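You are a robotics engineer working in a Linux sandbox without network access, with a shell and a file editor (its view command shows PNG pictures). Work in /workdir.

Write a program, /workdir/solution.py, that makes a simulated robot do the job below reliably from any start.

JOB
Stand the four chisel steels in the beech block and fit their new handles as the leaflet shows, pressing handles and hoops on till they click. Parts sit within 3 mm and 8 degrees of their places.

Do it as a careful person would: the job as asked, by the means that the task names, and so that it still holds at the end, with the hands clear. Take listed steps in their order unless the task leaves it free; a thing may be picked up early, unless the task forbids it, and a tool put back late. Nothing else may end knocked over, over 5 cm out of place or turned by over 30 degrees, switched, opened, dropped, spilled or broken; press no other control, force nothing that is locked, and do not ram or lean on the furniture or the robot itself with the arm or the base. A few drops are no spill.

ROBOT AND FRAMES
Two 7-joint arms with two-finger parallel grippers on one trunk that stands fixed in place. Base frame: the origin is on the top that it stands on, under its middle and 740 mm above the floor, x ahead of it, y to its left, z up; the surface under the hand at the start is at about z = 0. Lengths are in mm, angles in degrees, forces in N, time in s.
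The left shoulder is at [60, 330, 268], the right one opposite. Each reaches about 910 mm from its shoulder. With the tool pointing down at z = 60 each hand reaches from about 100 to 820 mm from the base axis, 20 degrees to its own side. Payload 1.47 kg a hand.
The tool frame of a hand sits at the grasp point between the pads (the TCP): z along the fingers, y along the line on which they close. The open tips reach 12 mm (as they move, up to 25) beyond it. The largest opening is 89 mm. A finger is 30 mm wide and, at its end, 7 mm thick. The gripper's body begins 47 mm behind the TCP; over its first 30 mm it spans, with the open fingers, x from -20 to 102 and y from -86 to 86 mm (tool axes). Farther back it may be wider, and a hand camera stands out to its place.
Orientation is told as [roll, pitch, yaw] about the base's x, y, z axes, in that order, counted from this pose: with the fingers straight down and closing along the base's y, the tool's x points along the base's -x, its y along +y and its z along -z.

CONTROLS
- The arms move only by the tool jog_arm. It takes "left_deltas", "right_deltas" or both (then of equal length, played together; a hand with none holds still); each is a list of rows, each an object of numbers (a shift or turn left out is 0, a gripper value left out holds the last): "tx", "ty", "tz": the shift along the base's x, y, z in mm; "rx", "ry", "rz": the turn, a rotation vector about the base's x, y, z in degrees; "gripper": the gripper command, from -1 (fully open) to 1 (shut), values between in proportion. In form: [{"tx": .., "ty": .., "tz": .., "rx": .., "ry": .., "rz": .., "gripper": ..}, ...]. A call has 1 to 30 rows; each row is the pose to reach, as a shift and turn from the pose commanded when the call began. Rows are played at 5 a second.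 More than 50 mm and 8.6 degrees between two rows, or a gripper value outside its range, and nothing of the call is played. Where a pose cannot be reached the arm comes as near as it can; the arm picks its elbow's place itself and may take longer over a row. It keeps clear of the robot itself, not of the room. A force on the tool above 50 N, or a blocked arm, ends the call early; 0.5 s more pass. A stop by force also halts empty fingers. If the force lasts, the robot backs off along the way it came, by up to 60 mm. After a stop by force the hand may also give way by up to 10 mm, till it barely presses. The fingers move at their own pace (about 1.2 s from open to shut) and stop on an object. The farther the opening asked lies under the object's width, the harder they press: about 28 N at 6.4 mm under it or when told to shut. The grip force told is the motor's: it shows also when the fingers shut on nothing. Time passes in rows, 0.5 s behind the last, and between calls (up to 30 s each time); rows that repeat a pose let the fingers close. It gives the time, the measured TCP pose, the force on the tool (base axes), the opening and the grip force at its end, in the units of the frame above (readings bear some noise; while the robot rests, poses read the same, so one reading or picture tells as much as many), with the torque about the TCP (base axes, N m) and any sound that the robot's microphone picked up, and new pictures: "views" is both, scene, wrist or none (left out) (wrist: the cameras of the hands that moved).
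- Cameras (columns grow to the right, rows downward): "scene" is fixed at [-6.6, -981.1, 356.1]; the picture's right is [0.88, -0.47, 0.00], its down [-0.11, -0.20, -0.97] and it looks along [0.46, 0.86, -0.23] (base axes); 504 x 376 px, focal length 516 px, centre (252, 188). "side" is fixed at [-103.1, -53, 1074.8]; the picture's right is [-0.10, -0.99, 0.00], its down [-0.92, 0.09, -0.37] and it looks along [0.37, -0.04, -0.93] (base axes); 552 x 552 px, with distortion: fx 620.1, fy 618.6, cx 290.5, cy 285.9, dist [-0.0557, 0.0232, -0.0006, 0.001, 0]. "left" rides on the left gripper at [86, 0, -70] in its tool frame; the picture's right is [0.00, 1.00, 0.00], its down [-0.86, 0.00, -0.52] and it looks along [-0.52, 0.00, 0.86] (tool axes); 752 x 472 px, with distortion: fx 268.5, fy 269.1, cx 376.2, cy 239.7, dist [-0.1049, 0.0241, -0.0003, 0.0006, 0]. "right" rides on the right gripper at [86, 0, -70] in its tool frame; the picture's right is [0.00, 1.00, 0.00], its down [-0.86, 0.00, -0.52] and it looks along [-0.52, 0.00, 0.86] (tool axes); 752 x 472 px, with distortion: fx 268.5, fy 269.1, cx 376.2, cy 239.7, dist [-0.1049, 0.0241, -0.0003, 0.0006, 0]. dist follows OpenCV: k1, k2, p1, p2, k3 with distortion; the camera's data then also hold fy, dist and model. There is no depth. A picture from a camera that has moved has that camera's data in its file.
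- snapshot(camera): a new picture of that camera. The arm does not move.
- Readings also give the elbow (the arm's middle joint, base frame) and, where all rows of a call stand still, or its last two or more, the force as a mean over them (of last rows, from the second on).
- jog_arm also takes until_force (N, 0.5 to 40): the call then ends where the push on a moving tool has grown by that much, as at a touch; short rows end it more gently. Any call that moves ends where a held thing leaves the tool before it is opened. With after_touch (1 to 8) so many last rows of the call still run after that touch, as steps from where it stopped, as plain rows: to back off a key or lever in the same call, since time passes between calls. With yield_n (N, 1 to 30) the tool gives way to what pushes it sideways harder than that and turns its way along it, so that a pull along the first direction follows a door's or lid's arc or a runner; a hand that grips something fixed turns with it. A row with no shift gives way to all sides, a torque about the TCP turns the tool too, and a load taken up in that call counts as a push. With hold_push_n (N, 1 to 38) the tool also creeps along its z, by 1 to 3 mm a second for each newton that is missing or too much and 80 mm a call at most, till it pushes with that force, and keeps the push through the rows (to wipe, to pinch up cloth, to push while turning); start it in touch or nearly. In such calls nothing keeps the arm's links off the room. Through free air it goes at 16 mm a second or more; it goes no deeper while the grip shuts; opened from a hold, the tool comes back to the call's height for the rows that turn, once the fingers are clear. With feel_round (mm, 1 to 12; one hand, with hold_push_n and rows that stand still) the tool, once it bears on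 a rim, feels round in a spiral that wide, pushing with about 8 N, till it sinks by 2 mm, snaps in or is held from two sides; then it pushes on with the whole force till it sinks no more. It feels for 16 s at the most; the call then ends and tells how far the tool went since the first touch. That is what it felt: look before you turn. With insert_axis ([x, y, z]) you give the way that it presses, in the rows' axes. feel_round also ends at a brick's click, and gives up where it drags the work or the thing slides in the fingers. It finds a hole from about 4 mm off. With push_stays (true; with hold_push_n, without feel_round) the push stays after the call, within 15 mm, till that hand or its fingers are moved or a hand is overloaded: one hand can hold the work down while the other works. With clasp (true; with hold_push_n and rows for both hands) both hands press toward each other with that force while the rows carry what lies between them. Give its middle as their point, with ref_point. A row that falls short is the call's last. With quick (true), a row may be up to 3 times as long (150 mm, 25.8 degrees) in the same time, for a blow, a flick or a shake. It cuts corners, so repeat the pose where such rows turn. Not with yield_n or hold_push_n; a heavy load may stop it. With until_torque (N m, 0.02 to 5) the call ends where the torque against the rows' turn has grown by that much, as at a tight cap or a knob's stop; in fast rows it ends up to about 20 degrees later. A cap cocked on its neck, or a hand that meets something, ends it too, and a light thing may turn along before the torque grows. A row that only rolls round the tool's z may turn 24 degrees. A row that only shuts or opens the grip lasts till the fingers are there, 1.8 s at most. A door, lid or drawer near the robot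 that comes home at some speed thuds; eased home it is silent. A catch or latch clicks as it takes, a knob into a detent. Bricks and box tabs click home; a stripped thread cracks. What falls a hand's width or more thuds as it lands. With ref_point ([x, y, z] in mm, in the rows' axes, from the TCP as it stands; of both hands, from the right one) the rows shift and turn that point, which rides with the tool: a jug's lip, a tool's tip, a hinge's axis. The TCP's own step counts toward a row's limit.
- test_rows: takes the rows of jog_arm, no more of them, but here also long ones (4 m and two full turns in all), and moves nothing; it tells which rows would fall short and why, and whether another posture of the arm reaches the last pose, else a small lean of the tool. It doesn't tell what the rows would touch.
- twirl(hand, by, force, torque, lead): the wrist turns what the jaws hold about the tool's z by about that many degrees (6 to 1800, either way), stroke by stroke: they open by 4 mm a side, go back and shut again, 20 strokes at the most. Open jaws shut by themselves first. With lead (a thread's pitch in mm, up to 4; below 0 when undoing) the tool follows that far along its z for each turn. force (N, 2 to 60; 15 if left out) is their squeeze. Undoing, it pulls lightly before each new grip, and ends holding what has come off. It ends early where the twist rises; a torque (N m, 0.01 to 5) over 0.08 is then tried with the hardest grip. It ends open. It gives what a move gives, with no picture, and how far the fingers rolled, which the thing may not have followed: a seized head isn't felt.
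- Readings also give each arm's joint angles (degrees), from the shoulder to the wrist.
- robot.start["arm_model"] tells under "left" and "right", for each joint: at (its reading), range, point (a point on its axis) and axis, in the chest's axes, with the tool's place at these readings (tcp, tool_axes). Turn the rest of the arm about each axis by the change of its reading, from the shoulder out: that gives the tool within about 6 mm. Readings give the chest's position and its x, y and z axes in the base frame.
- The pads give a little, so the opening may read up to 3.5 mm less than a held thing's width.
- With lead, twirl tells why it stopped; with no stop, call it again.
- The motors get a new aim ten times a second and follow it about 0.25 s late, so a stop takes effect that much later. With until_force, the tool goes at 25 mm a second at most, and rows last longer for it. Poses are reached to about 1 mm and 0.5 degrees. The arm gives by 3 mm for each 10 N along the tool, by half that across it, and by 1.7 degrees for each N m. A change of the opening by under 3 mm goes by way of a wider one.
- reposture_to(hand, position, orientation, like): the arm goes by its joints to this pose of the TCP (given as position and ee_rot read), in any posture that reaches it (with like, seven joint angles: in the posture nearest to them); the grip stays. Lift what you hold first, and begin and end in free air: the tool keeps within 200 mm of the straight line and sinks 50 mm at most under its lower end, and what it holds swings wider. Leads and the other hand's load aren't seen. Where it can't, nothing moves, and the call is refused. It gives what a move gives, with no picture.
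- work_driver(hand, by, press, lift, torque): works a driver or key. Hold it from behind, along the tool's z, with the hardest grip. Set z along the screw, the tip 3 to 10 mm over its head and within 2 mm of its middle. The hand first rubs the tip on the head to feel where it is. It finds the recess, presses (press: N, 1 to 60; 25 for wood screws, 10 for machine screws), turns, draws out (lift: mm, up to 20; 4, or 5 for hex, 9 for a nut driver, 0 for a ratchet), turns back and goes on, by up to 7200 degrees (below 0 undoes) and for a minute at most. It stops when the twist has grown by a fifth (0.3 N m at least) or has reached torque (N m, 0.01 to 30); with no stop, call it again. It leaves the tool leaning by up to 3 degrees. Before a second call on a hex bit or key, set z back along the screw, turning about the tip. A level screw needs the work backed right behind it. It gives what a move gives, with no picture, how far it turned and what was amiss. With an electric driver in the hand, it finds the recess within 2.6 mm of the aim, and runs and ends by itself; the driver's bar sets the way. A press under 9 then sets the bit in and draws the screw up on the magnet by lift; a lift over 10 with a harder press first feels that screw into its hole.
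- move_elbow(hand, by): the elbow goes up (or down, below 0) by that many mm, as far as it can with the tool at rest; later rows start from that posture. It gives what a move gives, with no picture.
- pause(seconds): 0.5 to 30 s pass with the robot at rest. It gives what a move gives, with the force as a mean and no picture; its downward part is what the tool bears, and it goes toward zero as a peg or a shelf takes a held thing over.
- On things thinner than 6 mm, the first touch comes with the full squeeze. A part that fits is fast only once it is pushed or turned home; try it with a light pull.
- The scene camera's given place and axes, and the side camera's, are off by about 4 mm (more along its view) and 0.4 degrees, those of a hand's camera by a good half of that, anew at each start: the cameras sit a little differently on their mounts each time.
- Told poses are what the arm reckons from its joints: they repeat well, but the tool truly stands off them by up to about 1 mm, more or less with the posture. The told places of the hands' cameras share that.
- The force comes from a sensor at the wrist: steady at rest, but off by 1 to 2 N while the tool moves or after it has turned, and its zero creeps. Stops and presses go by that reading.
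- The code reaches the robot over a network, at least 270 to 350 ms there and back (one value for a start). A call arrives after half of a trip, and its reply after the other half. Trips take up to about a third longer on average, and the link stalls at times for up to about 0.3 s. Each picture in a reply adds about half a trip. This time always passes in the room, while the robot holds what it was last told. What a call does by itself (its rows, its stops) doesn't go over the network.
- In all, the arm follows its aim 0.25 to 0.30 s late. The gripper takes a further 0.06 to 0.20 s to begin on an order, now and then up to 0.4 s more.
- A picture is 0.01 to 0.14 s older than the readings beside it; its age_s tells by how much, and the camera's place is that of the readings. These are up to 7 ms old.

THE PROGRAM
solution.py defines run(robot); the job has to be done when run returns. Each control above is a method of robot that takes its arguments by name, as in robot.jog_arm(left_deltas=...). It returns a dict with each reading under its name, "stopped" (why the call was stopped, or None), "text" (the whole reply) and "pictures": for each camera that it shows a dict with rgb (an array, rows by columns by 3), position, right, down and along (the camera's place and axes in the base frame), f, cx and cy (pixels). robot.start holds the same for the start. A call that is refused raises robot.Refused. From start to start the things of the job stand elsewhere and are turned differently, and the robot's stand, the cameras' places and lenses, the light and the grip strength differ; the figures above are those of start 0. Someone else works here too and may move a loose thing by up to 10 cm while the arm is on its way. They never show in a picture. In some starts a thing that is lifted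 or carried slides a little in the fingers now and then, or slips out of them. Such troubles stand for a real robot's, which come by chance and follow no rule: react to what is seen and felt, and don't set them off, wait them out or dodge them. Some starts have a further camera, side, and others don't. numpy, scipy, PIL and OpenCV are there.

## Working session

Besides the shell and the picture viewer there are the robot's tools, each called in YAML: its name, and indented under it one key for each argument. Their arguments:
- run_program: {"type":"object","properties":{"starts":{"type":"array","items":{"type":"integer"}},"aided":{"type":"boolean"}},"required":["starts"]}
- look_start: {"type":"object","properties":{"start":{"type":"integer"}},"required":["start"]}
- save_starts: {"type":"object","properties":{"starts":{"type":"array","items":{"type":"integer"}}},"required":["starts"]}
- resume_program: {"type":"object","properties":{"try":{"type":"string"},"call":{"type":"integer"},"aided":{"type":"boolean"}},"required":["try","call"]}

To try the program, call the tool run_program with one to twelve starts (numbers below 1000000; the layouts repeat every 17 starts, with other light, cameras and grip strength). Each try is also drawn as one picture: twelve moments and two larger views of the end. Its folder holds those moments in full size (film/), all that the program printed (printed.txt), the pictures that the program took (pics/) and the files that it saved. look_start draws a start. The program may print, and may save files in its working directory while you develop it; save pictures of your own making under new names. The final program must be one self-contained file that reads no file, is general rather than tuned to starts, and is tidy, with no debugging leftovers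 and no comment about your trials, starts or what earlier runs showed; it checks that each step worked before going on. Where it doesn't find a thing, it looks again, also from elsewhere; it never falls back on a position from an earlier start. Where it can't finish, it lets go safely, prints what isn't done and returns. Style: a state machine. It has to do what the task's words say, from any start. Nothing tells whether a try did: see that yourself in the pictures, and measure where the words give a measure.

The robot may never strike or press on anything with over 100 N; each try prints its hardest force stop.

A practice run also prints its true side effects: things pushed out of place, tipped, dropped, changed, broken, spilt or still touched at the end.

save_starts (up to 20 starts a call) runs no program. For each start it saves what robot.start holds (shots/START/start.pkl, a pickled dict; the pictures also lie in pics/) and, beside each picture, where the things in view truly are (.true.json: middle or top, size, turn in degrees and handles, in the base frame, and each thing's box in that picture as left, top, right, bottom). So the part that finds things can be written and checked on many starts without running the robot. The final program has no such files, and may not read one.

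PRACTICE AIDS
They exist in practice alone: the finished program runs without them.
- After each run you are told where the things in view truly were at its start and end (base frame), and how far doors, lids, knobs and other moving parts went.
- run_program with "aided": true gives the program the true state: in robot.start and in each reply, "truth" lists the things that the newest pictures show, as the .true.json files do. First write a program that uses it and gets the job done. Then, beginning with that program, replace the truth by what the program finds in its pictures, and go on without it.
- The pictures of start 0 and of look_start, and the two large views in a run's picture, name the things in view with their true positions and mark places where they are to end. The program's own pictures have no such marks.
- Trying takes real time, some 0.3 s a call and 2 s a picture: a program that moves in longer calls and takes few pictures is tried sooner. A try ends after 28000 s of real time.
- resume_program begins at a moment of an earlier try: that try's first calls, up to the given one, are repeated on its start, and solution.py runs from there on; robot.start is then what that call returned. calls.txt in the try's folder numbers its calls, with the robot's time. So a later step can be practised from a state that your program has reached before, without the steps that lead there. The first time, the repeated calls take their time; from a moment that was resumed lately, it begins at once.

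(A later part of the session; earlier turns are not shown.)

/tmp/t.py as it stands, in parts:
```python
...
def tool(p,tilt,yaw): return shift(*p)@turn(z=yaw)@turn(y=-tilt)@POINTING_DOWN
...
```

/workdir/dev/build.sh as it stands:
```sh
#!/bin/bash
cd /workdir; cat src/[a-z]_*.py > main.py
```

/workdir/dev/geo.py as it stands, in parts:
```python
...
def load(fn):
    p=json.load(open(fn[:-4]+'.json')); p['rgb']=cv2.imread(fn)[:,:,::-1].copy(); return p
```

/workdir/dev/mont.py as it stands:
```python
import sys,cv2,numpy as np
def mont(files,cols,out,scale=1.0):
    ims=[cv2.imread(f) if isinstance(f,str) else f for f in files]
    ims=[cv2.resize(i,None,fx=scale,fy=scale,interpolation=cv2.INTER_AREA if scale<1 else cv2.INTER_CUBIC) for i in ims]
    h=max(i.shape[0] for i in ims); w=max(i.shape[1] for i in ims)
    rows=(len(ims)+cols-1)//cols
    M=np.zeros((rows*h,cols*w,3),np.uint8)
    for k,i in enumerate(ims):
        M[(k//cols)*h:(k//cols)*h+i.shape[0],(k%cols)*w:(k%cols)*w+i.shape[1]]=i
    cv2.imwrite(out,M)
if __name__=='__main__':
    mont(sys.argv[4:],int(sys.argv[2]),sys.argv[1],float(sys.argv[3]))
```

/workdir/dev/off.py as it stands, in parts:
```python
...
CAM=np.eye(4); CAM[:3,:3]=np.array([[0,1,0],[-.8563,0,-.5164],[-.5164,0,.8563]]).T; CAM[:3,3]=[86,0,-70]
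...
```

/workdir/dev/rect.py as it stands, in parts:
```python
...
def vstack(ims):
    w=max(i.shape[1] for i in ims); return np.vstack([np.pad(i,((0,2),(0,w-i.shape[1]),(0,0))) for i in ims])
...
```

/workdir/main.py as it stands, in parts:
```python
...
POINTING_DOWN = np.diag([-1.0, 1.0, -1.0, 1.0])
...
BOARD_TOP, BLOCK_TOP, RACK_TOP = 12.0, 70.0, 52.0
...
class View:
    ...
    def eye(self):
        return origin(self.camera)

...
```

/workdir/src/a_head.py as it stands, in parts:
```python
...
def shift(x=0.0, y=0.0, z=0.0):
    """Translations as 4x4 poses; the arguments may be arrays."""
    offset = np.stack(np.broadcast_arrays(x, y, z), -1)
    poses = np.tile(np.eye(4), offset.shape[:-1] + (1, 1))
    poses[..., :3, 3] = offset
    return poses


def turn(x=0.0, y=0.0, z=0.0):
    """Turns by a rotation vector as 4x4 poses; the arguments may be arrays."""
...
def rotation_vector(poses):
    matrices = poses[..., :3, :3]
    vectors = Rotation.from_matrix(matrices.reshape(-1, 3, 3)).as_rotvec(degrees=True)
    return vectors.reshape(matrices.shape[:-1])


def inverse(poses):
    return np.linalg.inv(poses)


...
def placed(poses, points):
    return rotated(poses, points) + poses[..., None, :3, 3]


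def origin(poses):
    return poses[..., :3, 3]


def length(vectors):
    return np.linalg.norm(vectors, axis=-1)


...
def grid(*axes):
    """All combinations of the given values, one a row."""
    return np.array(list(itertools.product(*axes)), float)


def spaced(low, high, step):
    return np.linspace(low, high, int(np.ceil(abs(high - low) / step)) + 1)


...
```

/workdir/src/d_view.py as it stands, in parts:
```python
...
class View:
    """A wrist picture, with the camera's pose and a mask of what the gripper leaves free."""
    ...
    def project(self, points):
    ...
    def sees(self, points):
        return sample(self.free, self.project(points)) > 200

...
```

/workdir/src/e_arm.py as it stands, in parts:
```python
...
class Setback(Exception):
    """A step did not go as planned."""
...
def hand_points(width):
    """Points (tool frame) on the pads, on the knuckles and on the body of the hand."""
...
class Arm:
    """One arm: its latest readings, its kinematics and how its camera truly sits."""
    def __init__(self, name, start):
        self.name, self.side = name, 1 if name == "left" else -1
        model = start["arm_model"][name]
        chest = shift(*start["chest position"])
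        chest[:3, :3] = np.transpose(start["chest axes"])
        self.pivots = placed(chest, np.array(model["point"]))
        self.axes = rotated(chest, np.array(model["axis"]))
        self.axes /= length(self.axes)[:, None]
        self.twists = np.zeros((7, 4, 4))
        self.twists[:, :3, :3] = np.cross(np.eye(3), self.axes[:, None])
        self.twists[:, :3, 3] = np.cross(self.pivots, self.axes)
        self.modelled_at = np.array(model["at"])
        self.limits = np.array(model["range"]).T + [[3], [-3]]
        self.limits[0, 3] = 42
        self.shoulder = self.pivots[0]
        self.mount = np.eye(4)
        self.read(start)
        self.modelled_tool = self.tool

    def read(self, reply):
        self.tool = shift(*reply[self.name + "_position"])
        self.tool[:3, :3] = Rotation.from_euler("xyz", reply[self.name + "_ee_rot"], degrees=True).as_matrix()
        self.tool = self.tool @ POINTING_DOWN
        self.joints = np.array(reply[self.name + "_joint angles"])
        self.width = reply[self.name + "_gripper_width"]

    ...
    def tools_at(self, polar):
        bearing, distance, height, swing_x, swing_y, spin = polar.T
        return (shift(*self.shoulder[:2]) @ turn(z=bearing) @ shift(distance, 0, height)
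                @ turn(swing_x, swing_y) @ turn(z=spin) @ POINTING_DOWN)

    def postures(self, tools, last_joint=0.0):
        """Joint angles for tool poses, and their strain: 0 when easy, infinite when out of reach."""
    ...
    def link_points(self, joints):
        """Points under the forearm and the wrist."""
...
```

View /tmp/m.png

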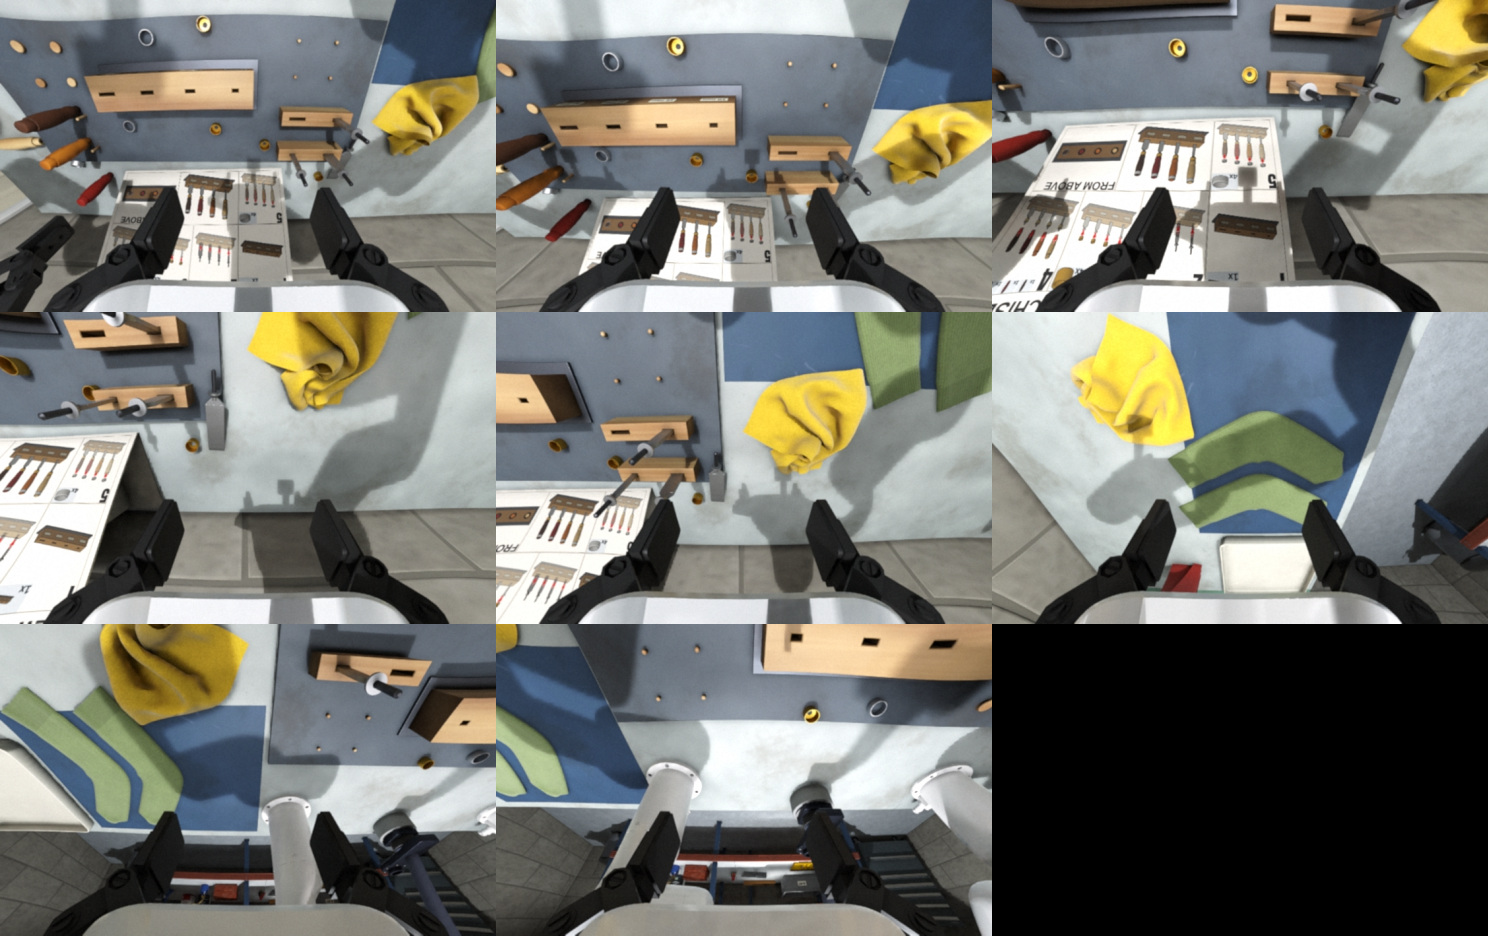

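```bash
cd /workdir; cat > src/f_bench.py <<'E'


# ---------------------------------------------------------------- the bench

class Relief:
    """Height map of what stands on the bench."""

    CELL, CORNER, SIZE = 2.0, np.array([-200.0, -900.0]), (500, 900)

    def __init__(self, points, ground=None):
        self.heights = np.zeros(self.SIZE, np.float32) if ground is None else ground.heights.copy()
        np.maximum.at(self.heights, self.cells(points), points[:, 2].astype(np.float32))
        self._widened = {0: self.heights}

    def cells(self, points):
        index = np.round((points[..., :2] - self.CORNER) / self.CELL).astype(int)
        return np.clip(index[..., 0], 0, self.SIZE[0] - 1), np.clip(index[..., 1], 0, self.SIZE[1] - 1)

    def height(self, points, margin=0):
        """The greatest height within a margin round each point."""
        if margin not in self._widened:
            size = 2 * round(margin / self.CELL) + 1
            disc = cv2.getStructuringElement(cv2.MORPH_ELLIPSE, (size, size))
            self._widened[margin] = cv2.dilate(self.heights, disc if size > 3 else None)
        return self._widened[margin][self.cells(points)]

    def overlap(self, points, margin):
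        """How far each set of points has to rise to keep the margin; below 0 when it is clear."""
        return (self.height(points, margin) + 0.75 * margin - points[..., 2]).max(-1, initial=-np.inf)

    def hides(self, points, eye):
        sight = eye - points
        sight /= length(sight)[..., None]
        probes = points[..., None, :] + np.geomspace(4, 200, 26)[:, None] * sight[..., None, :]
        return ((self.height(probes) > probes[..., 2] + 3) & (probes[..., 2] < eye[..., None, 2])).any(-1)


def slab(xs, ys, height):
    points = np.stack(np.meshgrid(spaced(*xs, 1.4), spaced(*ys, 1.4), [height]), -1)
    return points.reshape(-1, 3)


def post(x, y, radius, height):
    points = slab((-radius, radius), (-radius, radius), height)
    return points[length(points[:, :2]) <= radius + 0.1] + (x, y, 0)


def robot_and_room():
    """The mast, the arms' feet and the back wall."""
    return np.vstack([post(0, 0, 52, 60), slab((-100, 80), (-31, 31), 110), slab((-100, 20), (-20, 20), 300),
                      slab((-150, -10), (-40, 40), 700), slab((725, 800), (-900, 900), 700)]
                     + [post(60, y, *size) for y in (330, -330) for size in ((67, 14), (50, 200))])


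def leaflet(ys):
    """The leaning leaflet, from the middle of the board."""
    points = slab((205, 400), ys, 0.0)
    points[:, 2] = np.minimum(8 + 1.65 * (points[:, 0] - 205), 265)
    return points


def board_fittings():
    """The board with its racks and pegs."""
    return np.vstack([slab((-118, 178), (-390, 390), BOARD_TOP), leaflet((-215, 235)),
                      slab((41, 69), (205, 345), RACK_TOP), slab((121, 149), (205, 345), RACK_TOP)]
                     + [post(x, y, 3, 22) for x, y in grid((-80, -18), (230, 300))]
                     + [post(x, y, 9.5, 18) for x, y in grid((-80, -18), (-230, -300))]
                     + [post(x, y, 3, 48) for x, y in grid((52, 132), (-240, -320))])


def block_top():
    return np.vstack([slab((-48, 48), (-158, 158), 18), slab((-32, 32), (-147, 147), BLOCK_TOP)])


def unknown_bench():
    """What may stand anywhere on the bench before it has been seen."""
    return np.vstack([slab((100, 725), (-620, 620), 170), leaflet((-420, 420)) + (270, 0, 0),
                      slab((600, 725), (-420, 420), 265)])
E
cat > src/g_mover.py <<'E'


# ---------------------------------------------------------------- moving

TRAVEL_HEIGHT, TRAVEL_MARGIN = 150, 18


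def upper_hull(heights):
    """The lowest concave curve that passes over evenly spaced heights."""
    heights = heights.copy()
    for first in range(len(heights) - 2):
        slope = ((heights[first + 1:] - heights[first]) / np.arange(1, len(heights) - first)).max()
        heights[first + 1] = heights[first] + slope
    return heights


def between(first, second, step=45.0, angle=8.0):
    """Poses along the straight way from one pose (left out) to another."""
    offset, vector = origin(second) - origin(first), rotation_vector(second @ inverse(first))
    count = max(1, int(np.ceil(max(length(offset) / step, length(vector) / angle))))
    share = np.arange(1, count + 1)[:, None] / count
    return shift(*(share * offset + origin(first)).T) @ turn(*(share * vector).T) @ shift(*-origin(first)) @ first


def raised(pose, height):
    return shift(z=height) @ pose


class Mover:
    """Drives the robot and keeps the arms' readings up to date."""

    def __init__(self, robot):
        self.robot = robot
        self.arms = [Arm(name, robot.start) for name in ("left", "right")]

    def call(self, control, **arguments):
        try:
            reply = getattr(self.robot, control)(**arguments)
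        except self.robot.Refused as refusal:
            raise Setback(f"{control} was refused: {refusal}") from refusal
        for arm in self.arms:
            arm.read(reply)
        return reply

    @staticmethod
    def rows(start, poses, opening=None):
        steps = np.c_[origin(poses) - origin(start), rotation_vector(poses @ inverse(start))]
        grip = {} if opening is None else {"gripper": float(np.clip(1 - opening / 44.5, -1, 1))}
        return [dict(zip(("tx", "ty", "tz", "rx", "ry", "rz"), step), **grip) for step in steps.tolist()]

    def jog(self, arm, poses, opening=None, **options):
        """One call along a few poses; gives the reply, also where it ended early."""
        return self.call("jog_arm", **{arm.name + "_deltas": self.rows(arm.tool, poses, opening)}, **options)

    def follow(self, arm, poses, opening=None, look=False):
        """Go through free air along any number of poses; with look, gives a view from the last."""
        poses = np.concatenate([poses, poses[[-1, -1]]])
        while len(poses):
            turned = length(rotation_vector(poses[:30] @ inverse(arm.tool))) > 160
            count = turned.argmax() if turned.any() else len(turned)
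            batch, poses = poses[:count], poses[count:]
            reply = self.jog(arm, batch, opening, views="wrist" if look and not len(poses) else "none")
            if reply["stopped"]:
                raise Setback(f"the {arm.name} arm was stopped: {reply['stopped']}")
            miss = inverse(batch[-1]) @ arm.tool
            if length(origin(miss)) > 4 or length(rotation_vector(miss)) > 2:
                raise Setback(f"the {arm.name} arm fell short of its goal")
        return View(reply["pictures"][arm.name], arm) if look else None

    def slide(self, arm, goal, opening=None, look=False, step=30.0):
        return self.follow(arm, between(arm.tool, goal, step), opening, look)

    def route(self, arm, goal, relief):
        """Poses that lead up, over what is in the way, and down to the goal."""
        start, end = arm.polar(arm.tool[None], arm.joints[6])[0], arm.polar(goal[None])[0]
        share = np.linspace(0, 1, 41)
        hand = np.vstack([points[::3] for points in hand_points(89)] + [arm.load[::9]])
        for bulge in (0, 40, -40, 90, -90, 160):
            polar = start + share[:, None] * (end - start)
            polar[:, 1] += bulge * np.sin(np.pi * share)
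            needed = polar[:, 2] + relief.overlap(placed(arm.tools_at(polar), hand), TRAVEL_MARGIN)
            far = length(origin(goal) - origin(arm.tool)) > 150
            polar[:, 2] = upper_hull(np.maximum(polar[:, 2], np.maximum(needed, far * TRAVEL_HEIGHT)))
            tools = arm.tools_at(polar)
            joints, strain = arm.postures(tools[4:-4:2], arm.joints[6] * (1 - share[4:-4:2]))
            if np.isfinite(strain).all() and (relief.overlap(arm.link_points(joints), 12) < 0).all():
                steps = np.maximum(length(np.diff(origin(tools), axis=0)) / 44,
                                   length(rotation_vector(tools[1:] @ inverse(tools[:-1]))) / 7.5)
                spent = np.r_[0, np.cumsum(steps + 1e-6)]
                stops = spaced(0, spent[-1], 1)[1:]
                across = arm.tools_at(np.stack([np.interp(stops, spent, column) for column in polar.T], 1))
                up = [between(arm.tool, tools[0]), tools[:1]] if polar[0, 2] > start[2] + 1 else []
                down = [tools[-1:], between(tools[-1], goal, 30)] if polar[-1, 2] > end[2] + 1 else []
                return np.concatenate(up + [across] + down)
        raise Setback(f"no way found for the {arm.name} arm")

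    def travel(self, arm, goal, relief, opening=None, look=False):
        """Bring one arm to a pose, with the other one out of the way."""
        for other in self.arms:
            if other is not arm:
                self.park(other, relief)
        return self.follow(arm, self.route(arm, goal, relief), opening, look)

    def park(self, arm, relief):
        spot = arm.tools_at(np.array([[58.0 * arm.side, 370, 400, 0, 0, 110 * arm.side]]))[0]
        if length(origin(spot) - origin(arm.tool)) > 20:
            self.follow(arm, self.route(arm, spot, relief))
E
python3 - <<'E'
import re
s=open('/workdir/src/e_arm.py').read()
s=s.replace("        self.mount = np.eye(4)\n","        self.mount = np.eye(4)\n        self.load = np.zeros((0, 3))\n")
open('/workdir/src/e_arm.py','w').write(s)
E
bash dev/build.sh; cat > dev/t_route.py <<'E'
from off import *
import types
class R:
    class Refused(Exception): pass
SURVEY=[(330,150,0),(510,150,0),(510,430,30),(350,440,30),(300,470,150),(130,580,210),(230,150,180)]
t=time.time(); room=Relief(robot_and_room()); rel=Relief(unknown_bench(),room); print(time.time()-t)
for s in range(17,34):
    r=R(); r.start=pickle.load(open(f'/workdir/shots/{s}/start.pkl','rb'))
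    m=Mover(r); out=[]
    def follow(arm,poses,opening=None,look=False):
        d=np.concatenate([arm.tool[None],poses]); 
        assert length(np.diff(origin(d),axis=0)).max()<48 and length(rotation_vector(d[1:]@inverse(d[:-1]))).max()<8.3
        arm.tool=poses[-1]; j,st=arm.postures(poses[-1:]); arm.joints=j[0]; out.append('%d/%d/%.1f'%(len(poses),origin(poses)[:,2].max(),st[0]))
    m.follow=follow
    for arm in m.arms:
        for x,y,yaw in SURVEY:
            try: m.travel(arm,shift(x,arm.side*y,240)@turn(z=arm.side*yaw)@POINTING_DOWN,rel)
            except Setback as e: out.append('FAIL')
    print(s,*out)
print(time.time()-t)
E
cd dev; python3 t_route.py
```

```text
0.05068635940551758
17 23/399/0.0 3/317/0.0 5/240/0.4 7/240/1.0 4/240/2.7 17/240/0.0 9/240/0.0 13/240/0.0 14/399/0.0 23/393/0.0 5/240/0.4 7/240/1.0 4/240/2.7 17/240/0.0 9/240/0.0 13/240/0.0
18 23/399/0.0 5/326/0.0 5/240/0.4 7/240/1.0 4/240/2.7 17/240/0.0 9/240/0.0 13/240/0.0 14/399/0.0 23/393/0.0 5/240/0.4 7/240/1.0 4/240/2.7 17/240/0.0 9/240/0.0 13/240/0.0
19 23/399/0.0 2/275/0.0 5/240/0.4 7/240/1.0 4/240/2.7 17/240/0.0 9/240/0.0 13/240/0.0 14/399/0.0 23/393/0.0 5/240/0.4 7/240/1.0 4/240/2.7 17/240/0.0 9/240/0.0 13/240/0.0
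20 23/399/0.0 3/310/0.0 5/240/0.4 7/240/1.0 4/240/2.7 17/240/0.0 9/240/0.0 13/240/0.0 14/399/0.0 23/393/0.0 5/240/0.4 7/240/1.0 4/240/2.7 17/240/0.0 9/240/0.0 13/240/0.0
21 23/399/0.0 2/280/0.0 5/240/0.4 7/240/1.0 4/240/2.7 17/240/0.0 9/240/0.0 13/240/0.0 14/399/0.0 23/393/0.0 5/240/0.4 7/240/1.0 4/240/2.7 17/240/0.0 9/240/0.0 13/240/0.0
22 26/399/0.0 3/271/0.0 5/240/0.4 7/240/1.0 4/240/2.7 17/240/0.0 9/240/0.0 13/240/0.0 14/399/0.0 23/393/0.0 5/240/0.4 7/240/1.0 4/240/2.7 17/240/0.0 9/240/0.0 13/240/0.0
23 23/399/0.0 3/277/0.0 5/240/0.4 7/240/1.0 4/240/2.7 17/240/0.0 9/240/0.0 13/240/0.0 14/399/0.0 23/393/0.0 5/240/0.4 7/240/1.0 4/240/2.7 17/240/0.0 9/240/0.0 13/240/0.0
24 23/399/0.0 3/297/0.0 5/240/0.4 7/240/1.0 4/240/2.7 17/240/0.0 9/240/0.0 13/240/0.0 14/399/0.0 23/393/0.0 5/240/0.4 7/240/1.0 4/240/2.7 17/240/0.0 9/240/0.0 13/240/0.0
25 23/399/0.0 4/301/0.0 5/240/0.4 7/240/1.0 4/240/2.7 17/240/0.0 9/240/0.0 13/240/0.0 14/399/0.0 23/393/0.0 5/240/0.4 7/240/1.0 4/240/2.7 17/240/0.0 9/240/0.0 13/240/0.0
26 23/399/0.0 48/345/0.0 5/240/0.4 7/240/1.0 4/240/2.7 17/240/0.0 9/240/0.0 13/240/0.0 14/399/0.0 23/393/0.0 5/240/0.4 7/240/1.0 4/240/2.7 17/240/0.0 9/240/0.0 13/240/0.0
27 23/399/0.0 3/318/0.0 5/240/0.4 7/240/1.0 4/240/2.7 17/240/0.0 9/240/0.0 13/240/0.0 14/399/0.0 23/393/0.0 5/240/0.4 7/240/1.0 4/240/2.7 17/240/0.0 9/240/0.0 13/240/0.0
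28 23/399/0.0 3/307/0.0 5/240/0.4 7/240/1.0 4/240/2.7 17/240/0.0 9/240/0.0 13/240/0.0 14/399/0.0 23/393/0.0 5/240/0.4 7/240/1.0 4/240/2.7 17/240/0.0 9/240/0.0 13/240/0.0
29 23/399/0.0 4/319/0.0 5/240/0.4 7/240/1.0 4/240/2.7 17/240/0.0 9/240/0.0 13/240/0.0 14/399/0.0 23/393/0.0 5/240/0.4 7/240/1.0 4/240/2.7 17/240/0.0 9/240/0.0 13/240/0.0
30 23/399/0.0 5/284/0.0 5/240/0.4 7/240/1.0 4/240/2.7 17/240/0.0 9/240/0.0 13/240/0.0 14/399/0.0 23/393/0.0 5/240/0.4 7/240/1.0 4/240/2.7 17/240/0.0 9/240/0.0 13/240/0.0
31 23/399/0.0 4/306/0.0 5/240/0.4 7/240/1.0 4/240/2.7 17/240/0.0 9/240/0.0 13/240/0.0 14/399/0.0 23/393/0.0 5/240/0.4 7/240/1.0 4/240/2.7 17/240/0.0 9/240/0.0 13/240/0.0
32 23/399/0.0 3/262/0.0 5/240/0.4 7/240/1.0 4/240/2.7 17/240/0.0 9/240/0.0 13/240/0.0 14/399/0.0 23/393/0.0 5/240/0.4 7/240/1.0 4/240/2.7 17/240/0.0 9/240/0.0 13/240/0.0
33 23/399/0.0 4/316/0.0 5/240/0.4 7/240/1.0 4/240/2.7 17/240/0.0 9/240/0.0 13/240/0.0 14/399/0.0 23/393/0.0 5/240/0.4 7/240/1.0 4/240/2.7 17/240/0.0 9/240/0.0 13/240/0.0
2.777533769607544
```

```bash
cd /workdir/dev; cat > t_cov.py <<'E'
from off import *
st=pickle.load(open('/workdir/shots/26/start.pkl','rb')); print(st['left_joint angles'],st['left_position'],st['left_ee_rot'])
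st=pickle.load(open('/workdir/shots/19/start.pkl','rb'))
arm=Arm('left',st); pic=dict(st['pictures']['left'])
v=View(pic,arm)
P=grid(np.arange(20,621,20),np.arange(-560,601,20),[15])
P=P[(length(P[:,:2]-(60,330))>70)&(length(P[:,:2]-(60,-330))>70)&(length(P[:,:2])>60)]
def res(tool,Q):
    v.told=tool@CAM; px=v.project(Q); d=length(Q-v.eye); el=np.degrees(np.arccos((v.eye[2]-Q[:,2])/d))
    return np.where(v.sees(Q)&(el<55),300/d,0)
C=grid(np.arange(200,561,40),np.arange(40,601,40),np.arange(-15,211,15),[0,15])
T=shift(C[:,0],C[:,1],230)@turn(z=C[:,2])@turn(y=C[:,3])@POINTING_DOWN
_,strain=arm.postures(T); ok=strain<0.5; C=C[ok];T=T[ok]; print(len(C))
A=np.array([res(t,P) for t in T]); B=np.array([res(t,P*(1,-1,1)) for t in T])
def score(S):
    M=np.sort(np.vstack([A[S],B[S]]),0)[::-1]
    return (np.minimum(M[0],1)**.5+np.minimum(M[1],.9)**.5+.5*np.minimum(M[2],.8)**.5).mean(),M
for N in (5,6):
  best=None
  for rep in range(4):
    rng=np.random.default_rng(rep); S=list(rng.choice(len(C),N))
    for it in range(3):
        for k in range(N):
            sc=[score(S[:k]+[c]+S[k+1:])[0] for c in range(0,len(C))]; S[k]=int(np.argmax(sc))
    s,M=score(S)
    if best is None or s>best[0]: best=(s,S,M)
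  s,S,M=best; print(N,s,C[S].tolist(),np.percentile(M[:3],[0,2,10,50],axis=1).T)
E
time python3 t_cov.py
```

```text
[-50.8, -33.9, 17.0, 126.3, 9.3, 86.5, 142.8] [338.7, 471.3, 347.4] [0.1, 0.1, -0.1]
3988
5 2.273883103007794 [[480.0, 320.0, 180.0, 0.0], [200.0, 400.0, 120.0, 15.0], [440.0, 440.0, 60.0, 15.0], [360.0, 40.0, 120.0, 15.0], [240.0, 240.0, 0.0, 15.0]] [[0.66 0.74 0.8  0.92]
 [0.   0.64 0.72 0.85]
 [0.   0.   0.62 0.72]]
6 2.3205063948756184 [[200.0, 480.0, 120.0, 15.0], [360.0, 480.0, 75.0, 0.0], [240.0, 240.0, 0.0, 15.0], [480.0, 320.0, 180.0, 0.0], [240.0, 160.0, 105.0, 0.0], [480.0, 120.0, 180.0, 0.0]] [[0.67 0.78 0.85 0.96]
 [0.59 0.7  0.77 0.87]
 [0.   0.6  0.65 0.75]]
real	1m9.954s
user	1m9.786s
sys	0m0.248s
```

```bash
cd /workdir; cat > solution.py <<'E'
import sys; sys.path.insert(0,'/workdir')
from main import *
SURVEY=[(400,130,0,0),(240,240,0,15),(360,480,75,0),(200,480,120,15),(240,160,105,0),(480,120,180,0),(480,320,180,0)]
def run(robot):
    m=Mover(robot); rel=Relief(unknown_bench(),Relief(robot_and_room()))
    for arm in m.arms:
        for x,y,yaw,pitch in SURVEY:
            goal=shift(x,arm.side*y,230)@turn(z=arm.side*yaw)@turn(y=pitch)@POINTING_DOWN
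            try:
                m.travel(arm,goal,rel,look=True)
                j,s=arm.postures(goal[None])
                if abs(j[0]-arm.joints).max()>20: print(arm.name,x,y,np.round(arm.joints).astype(int),np.round(j[0]).astype(int))
            except Setback as e: print(arm.name,x,y,e,arm.joints)
E
```

```text
(no output)
```

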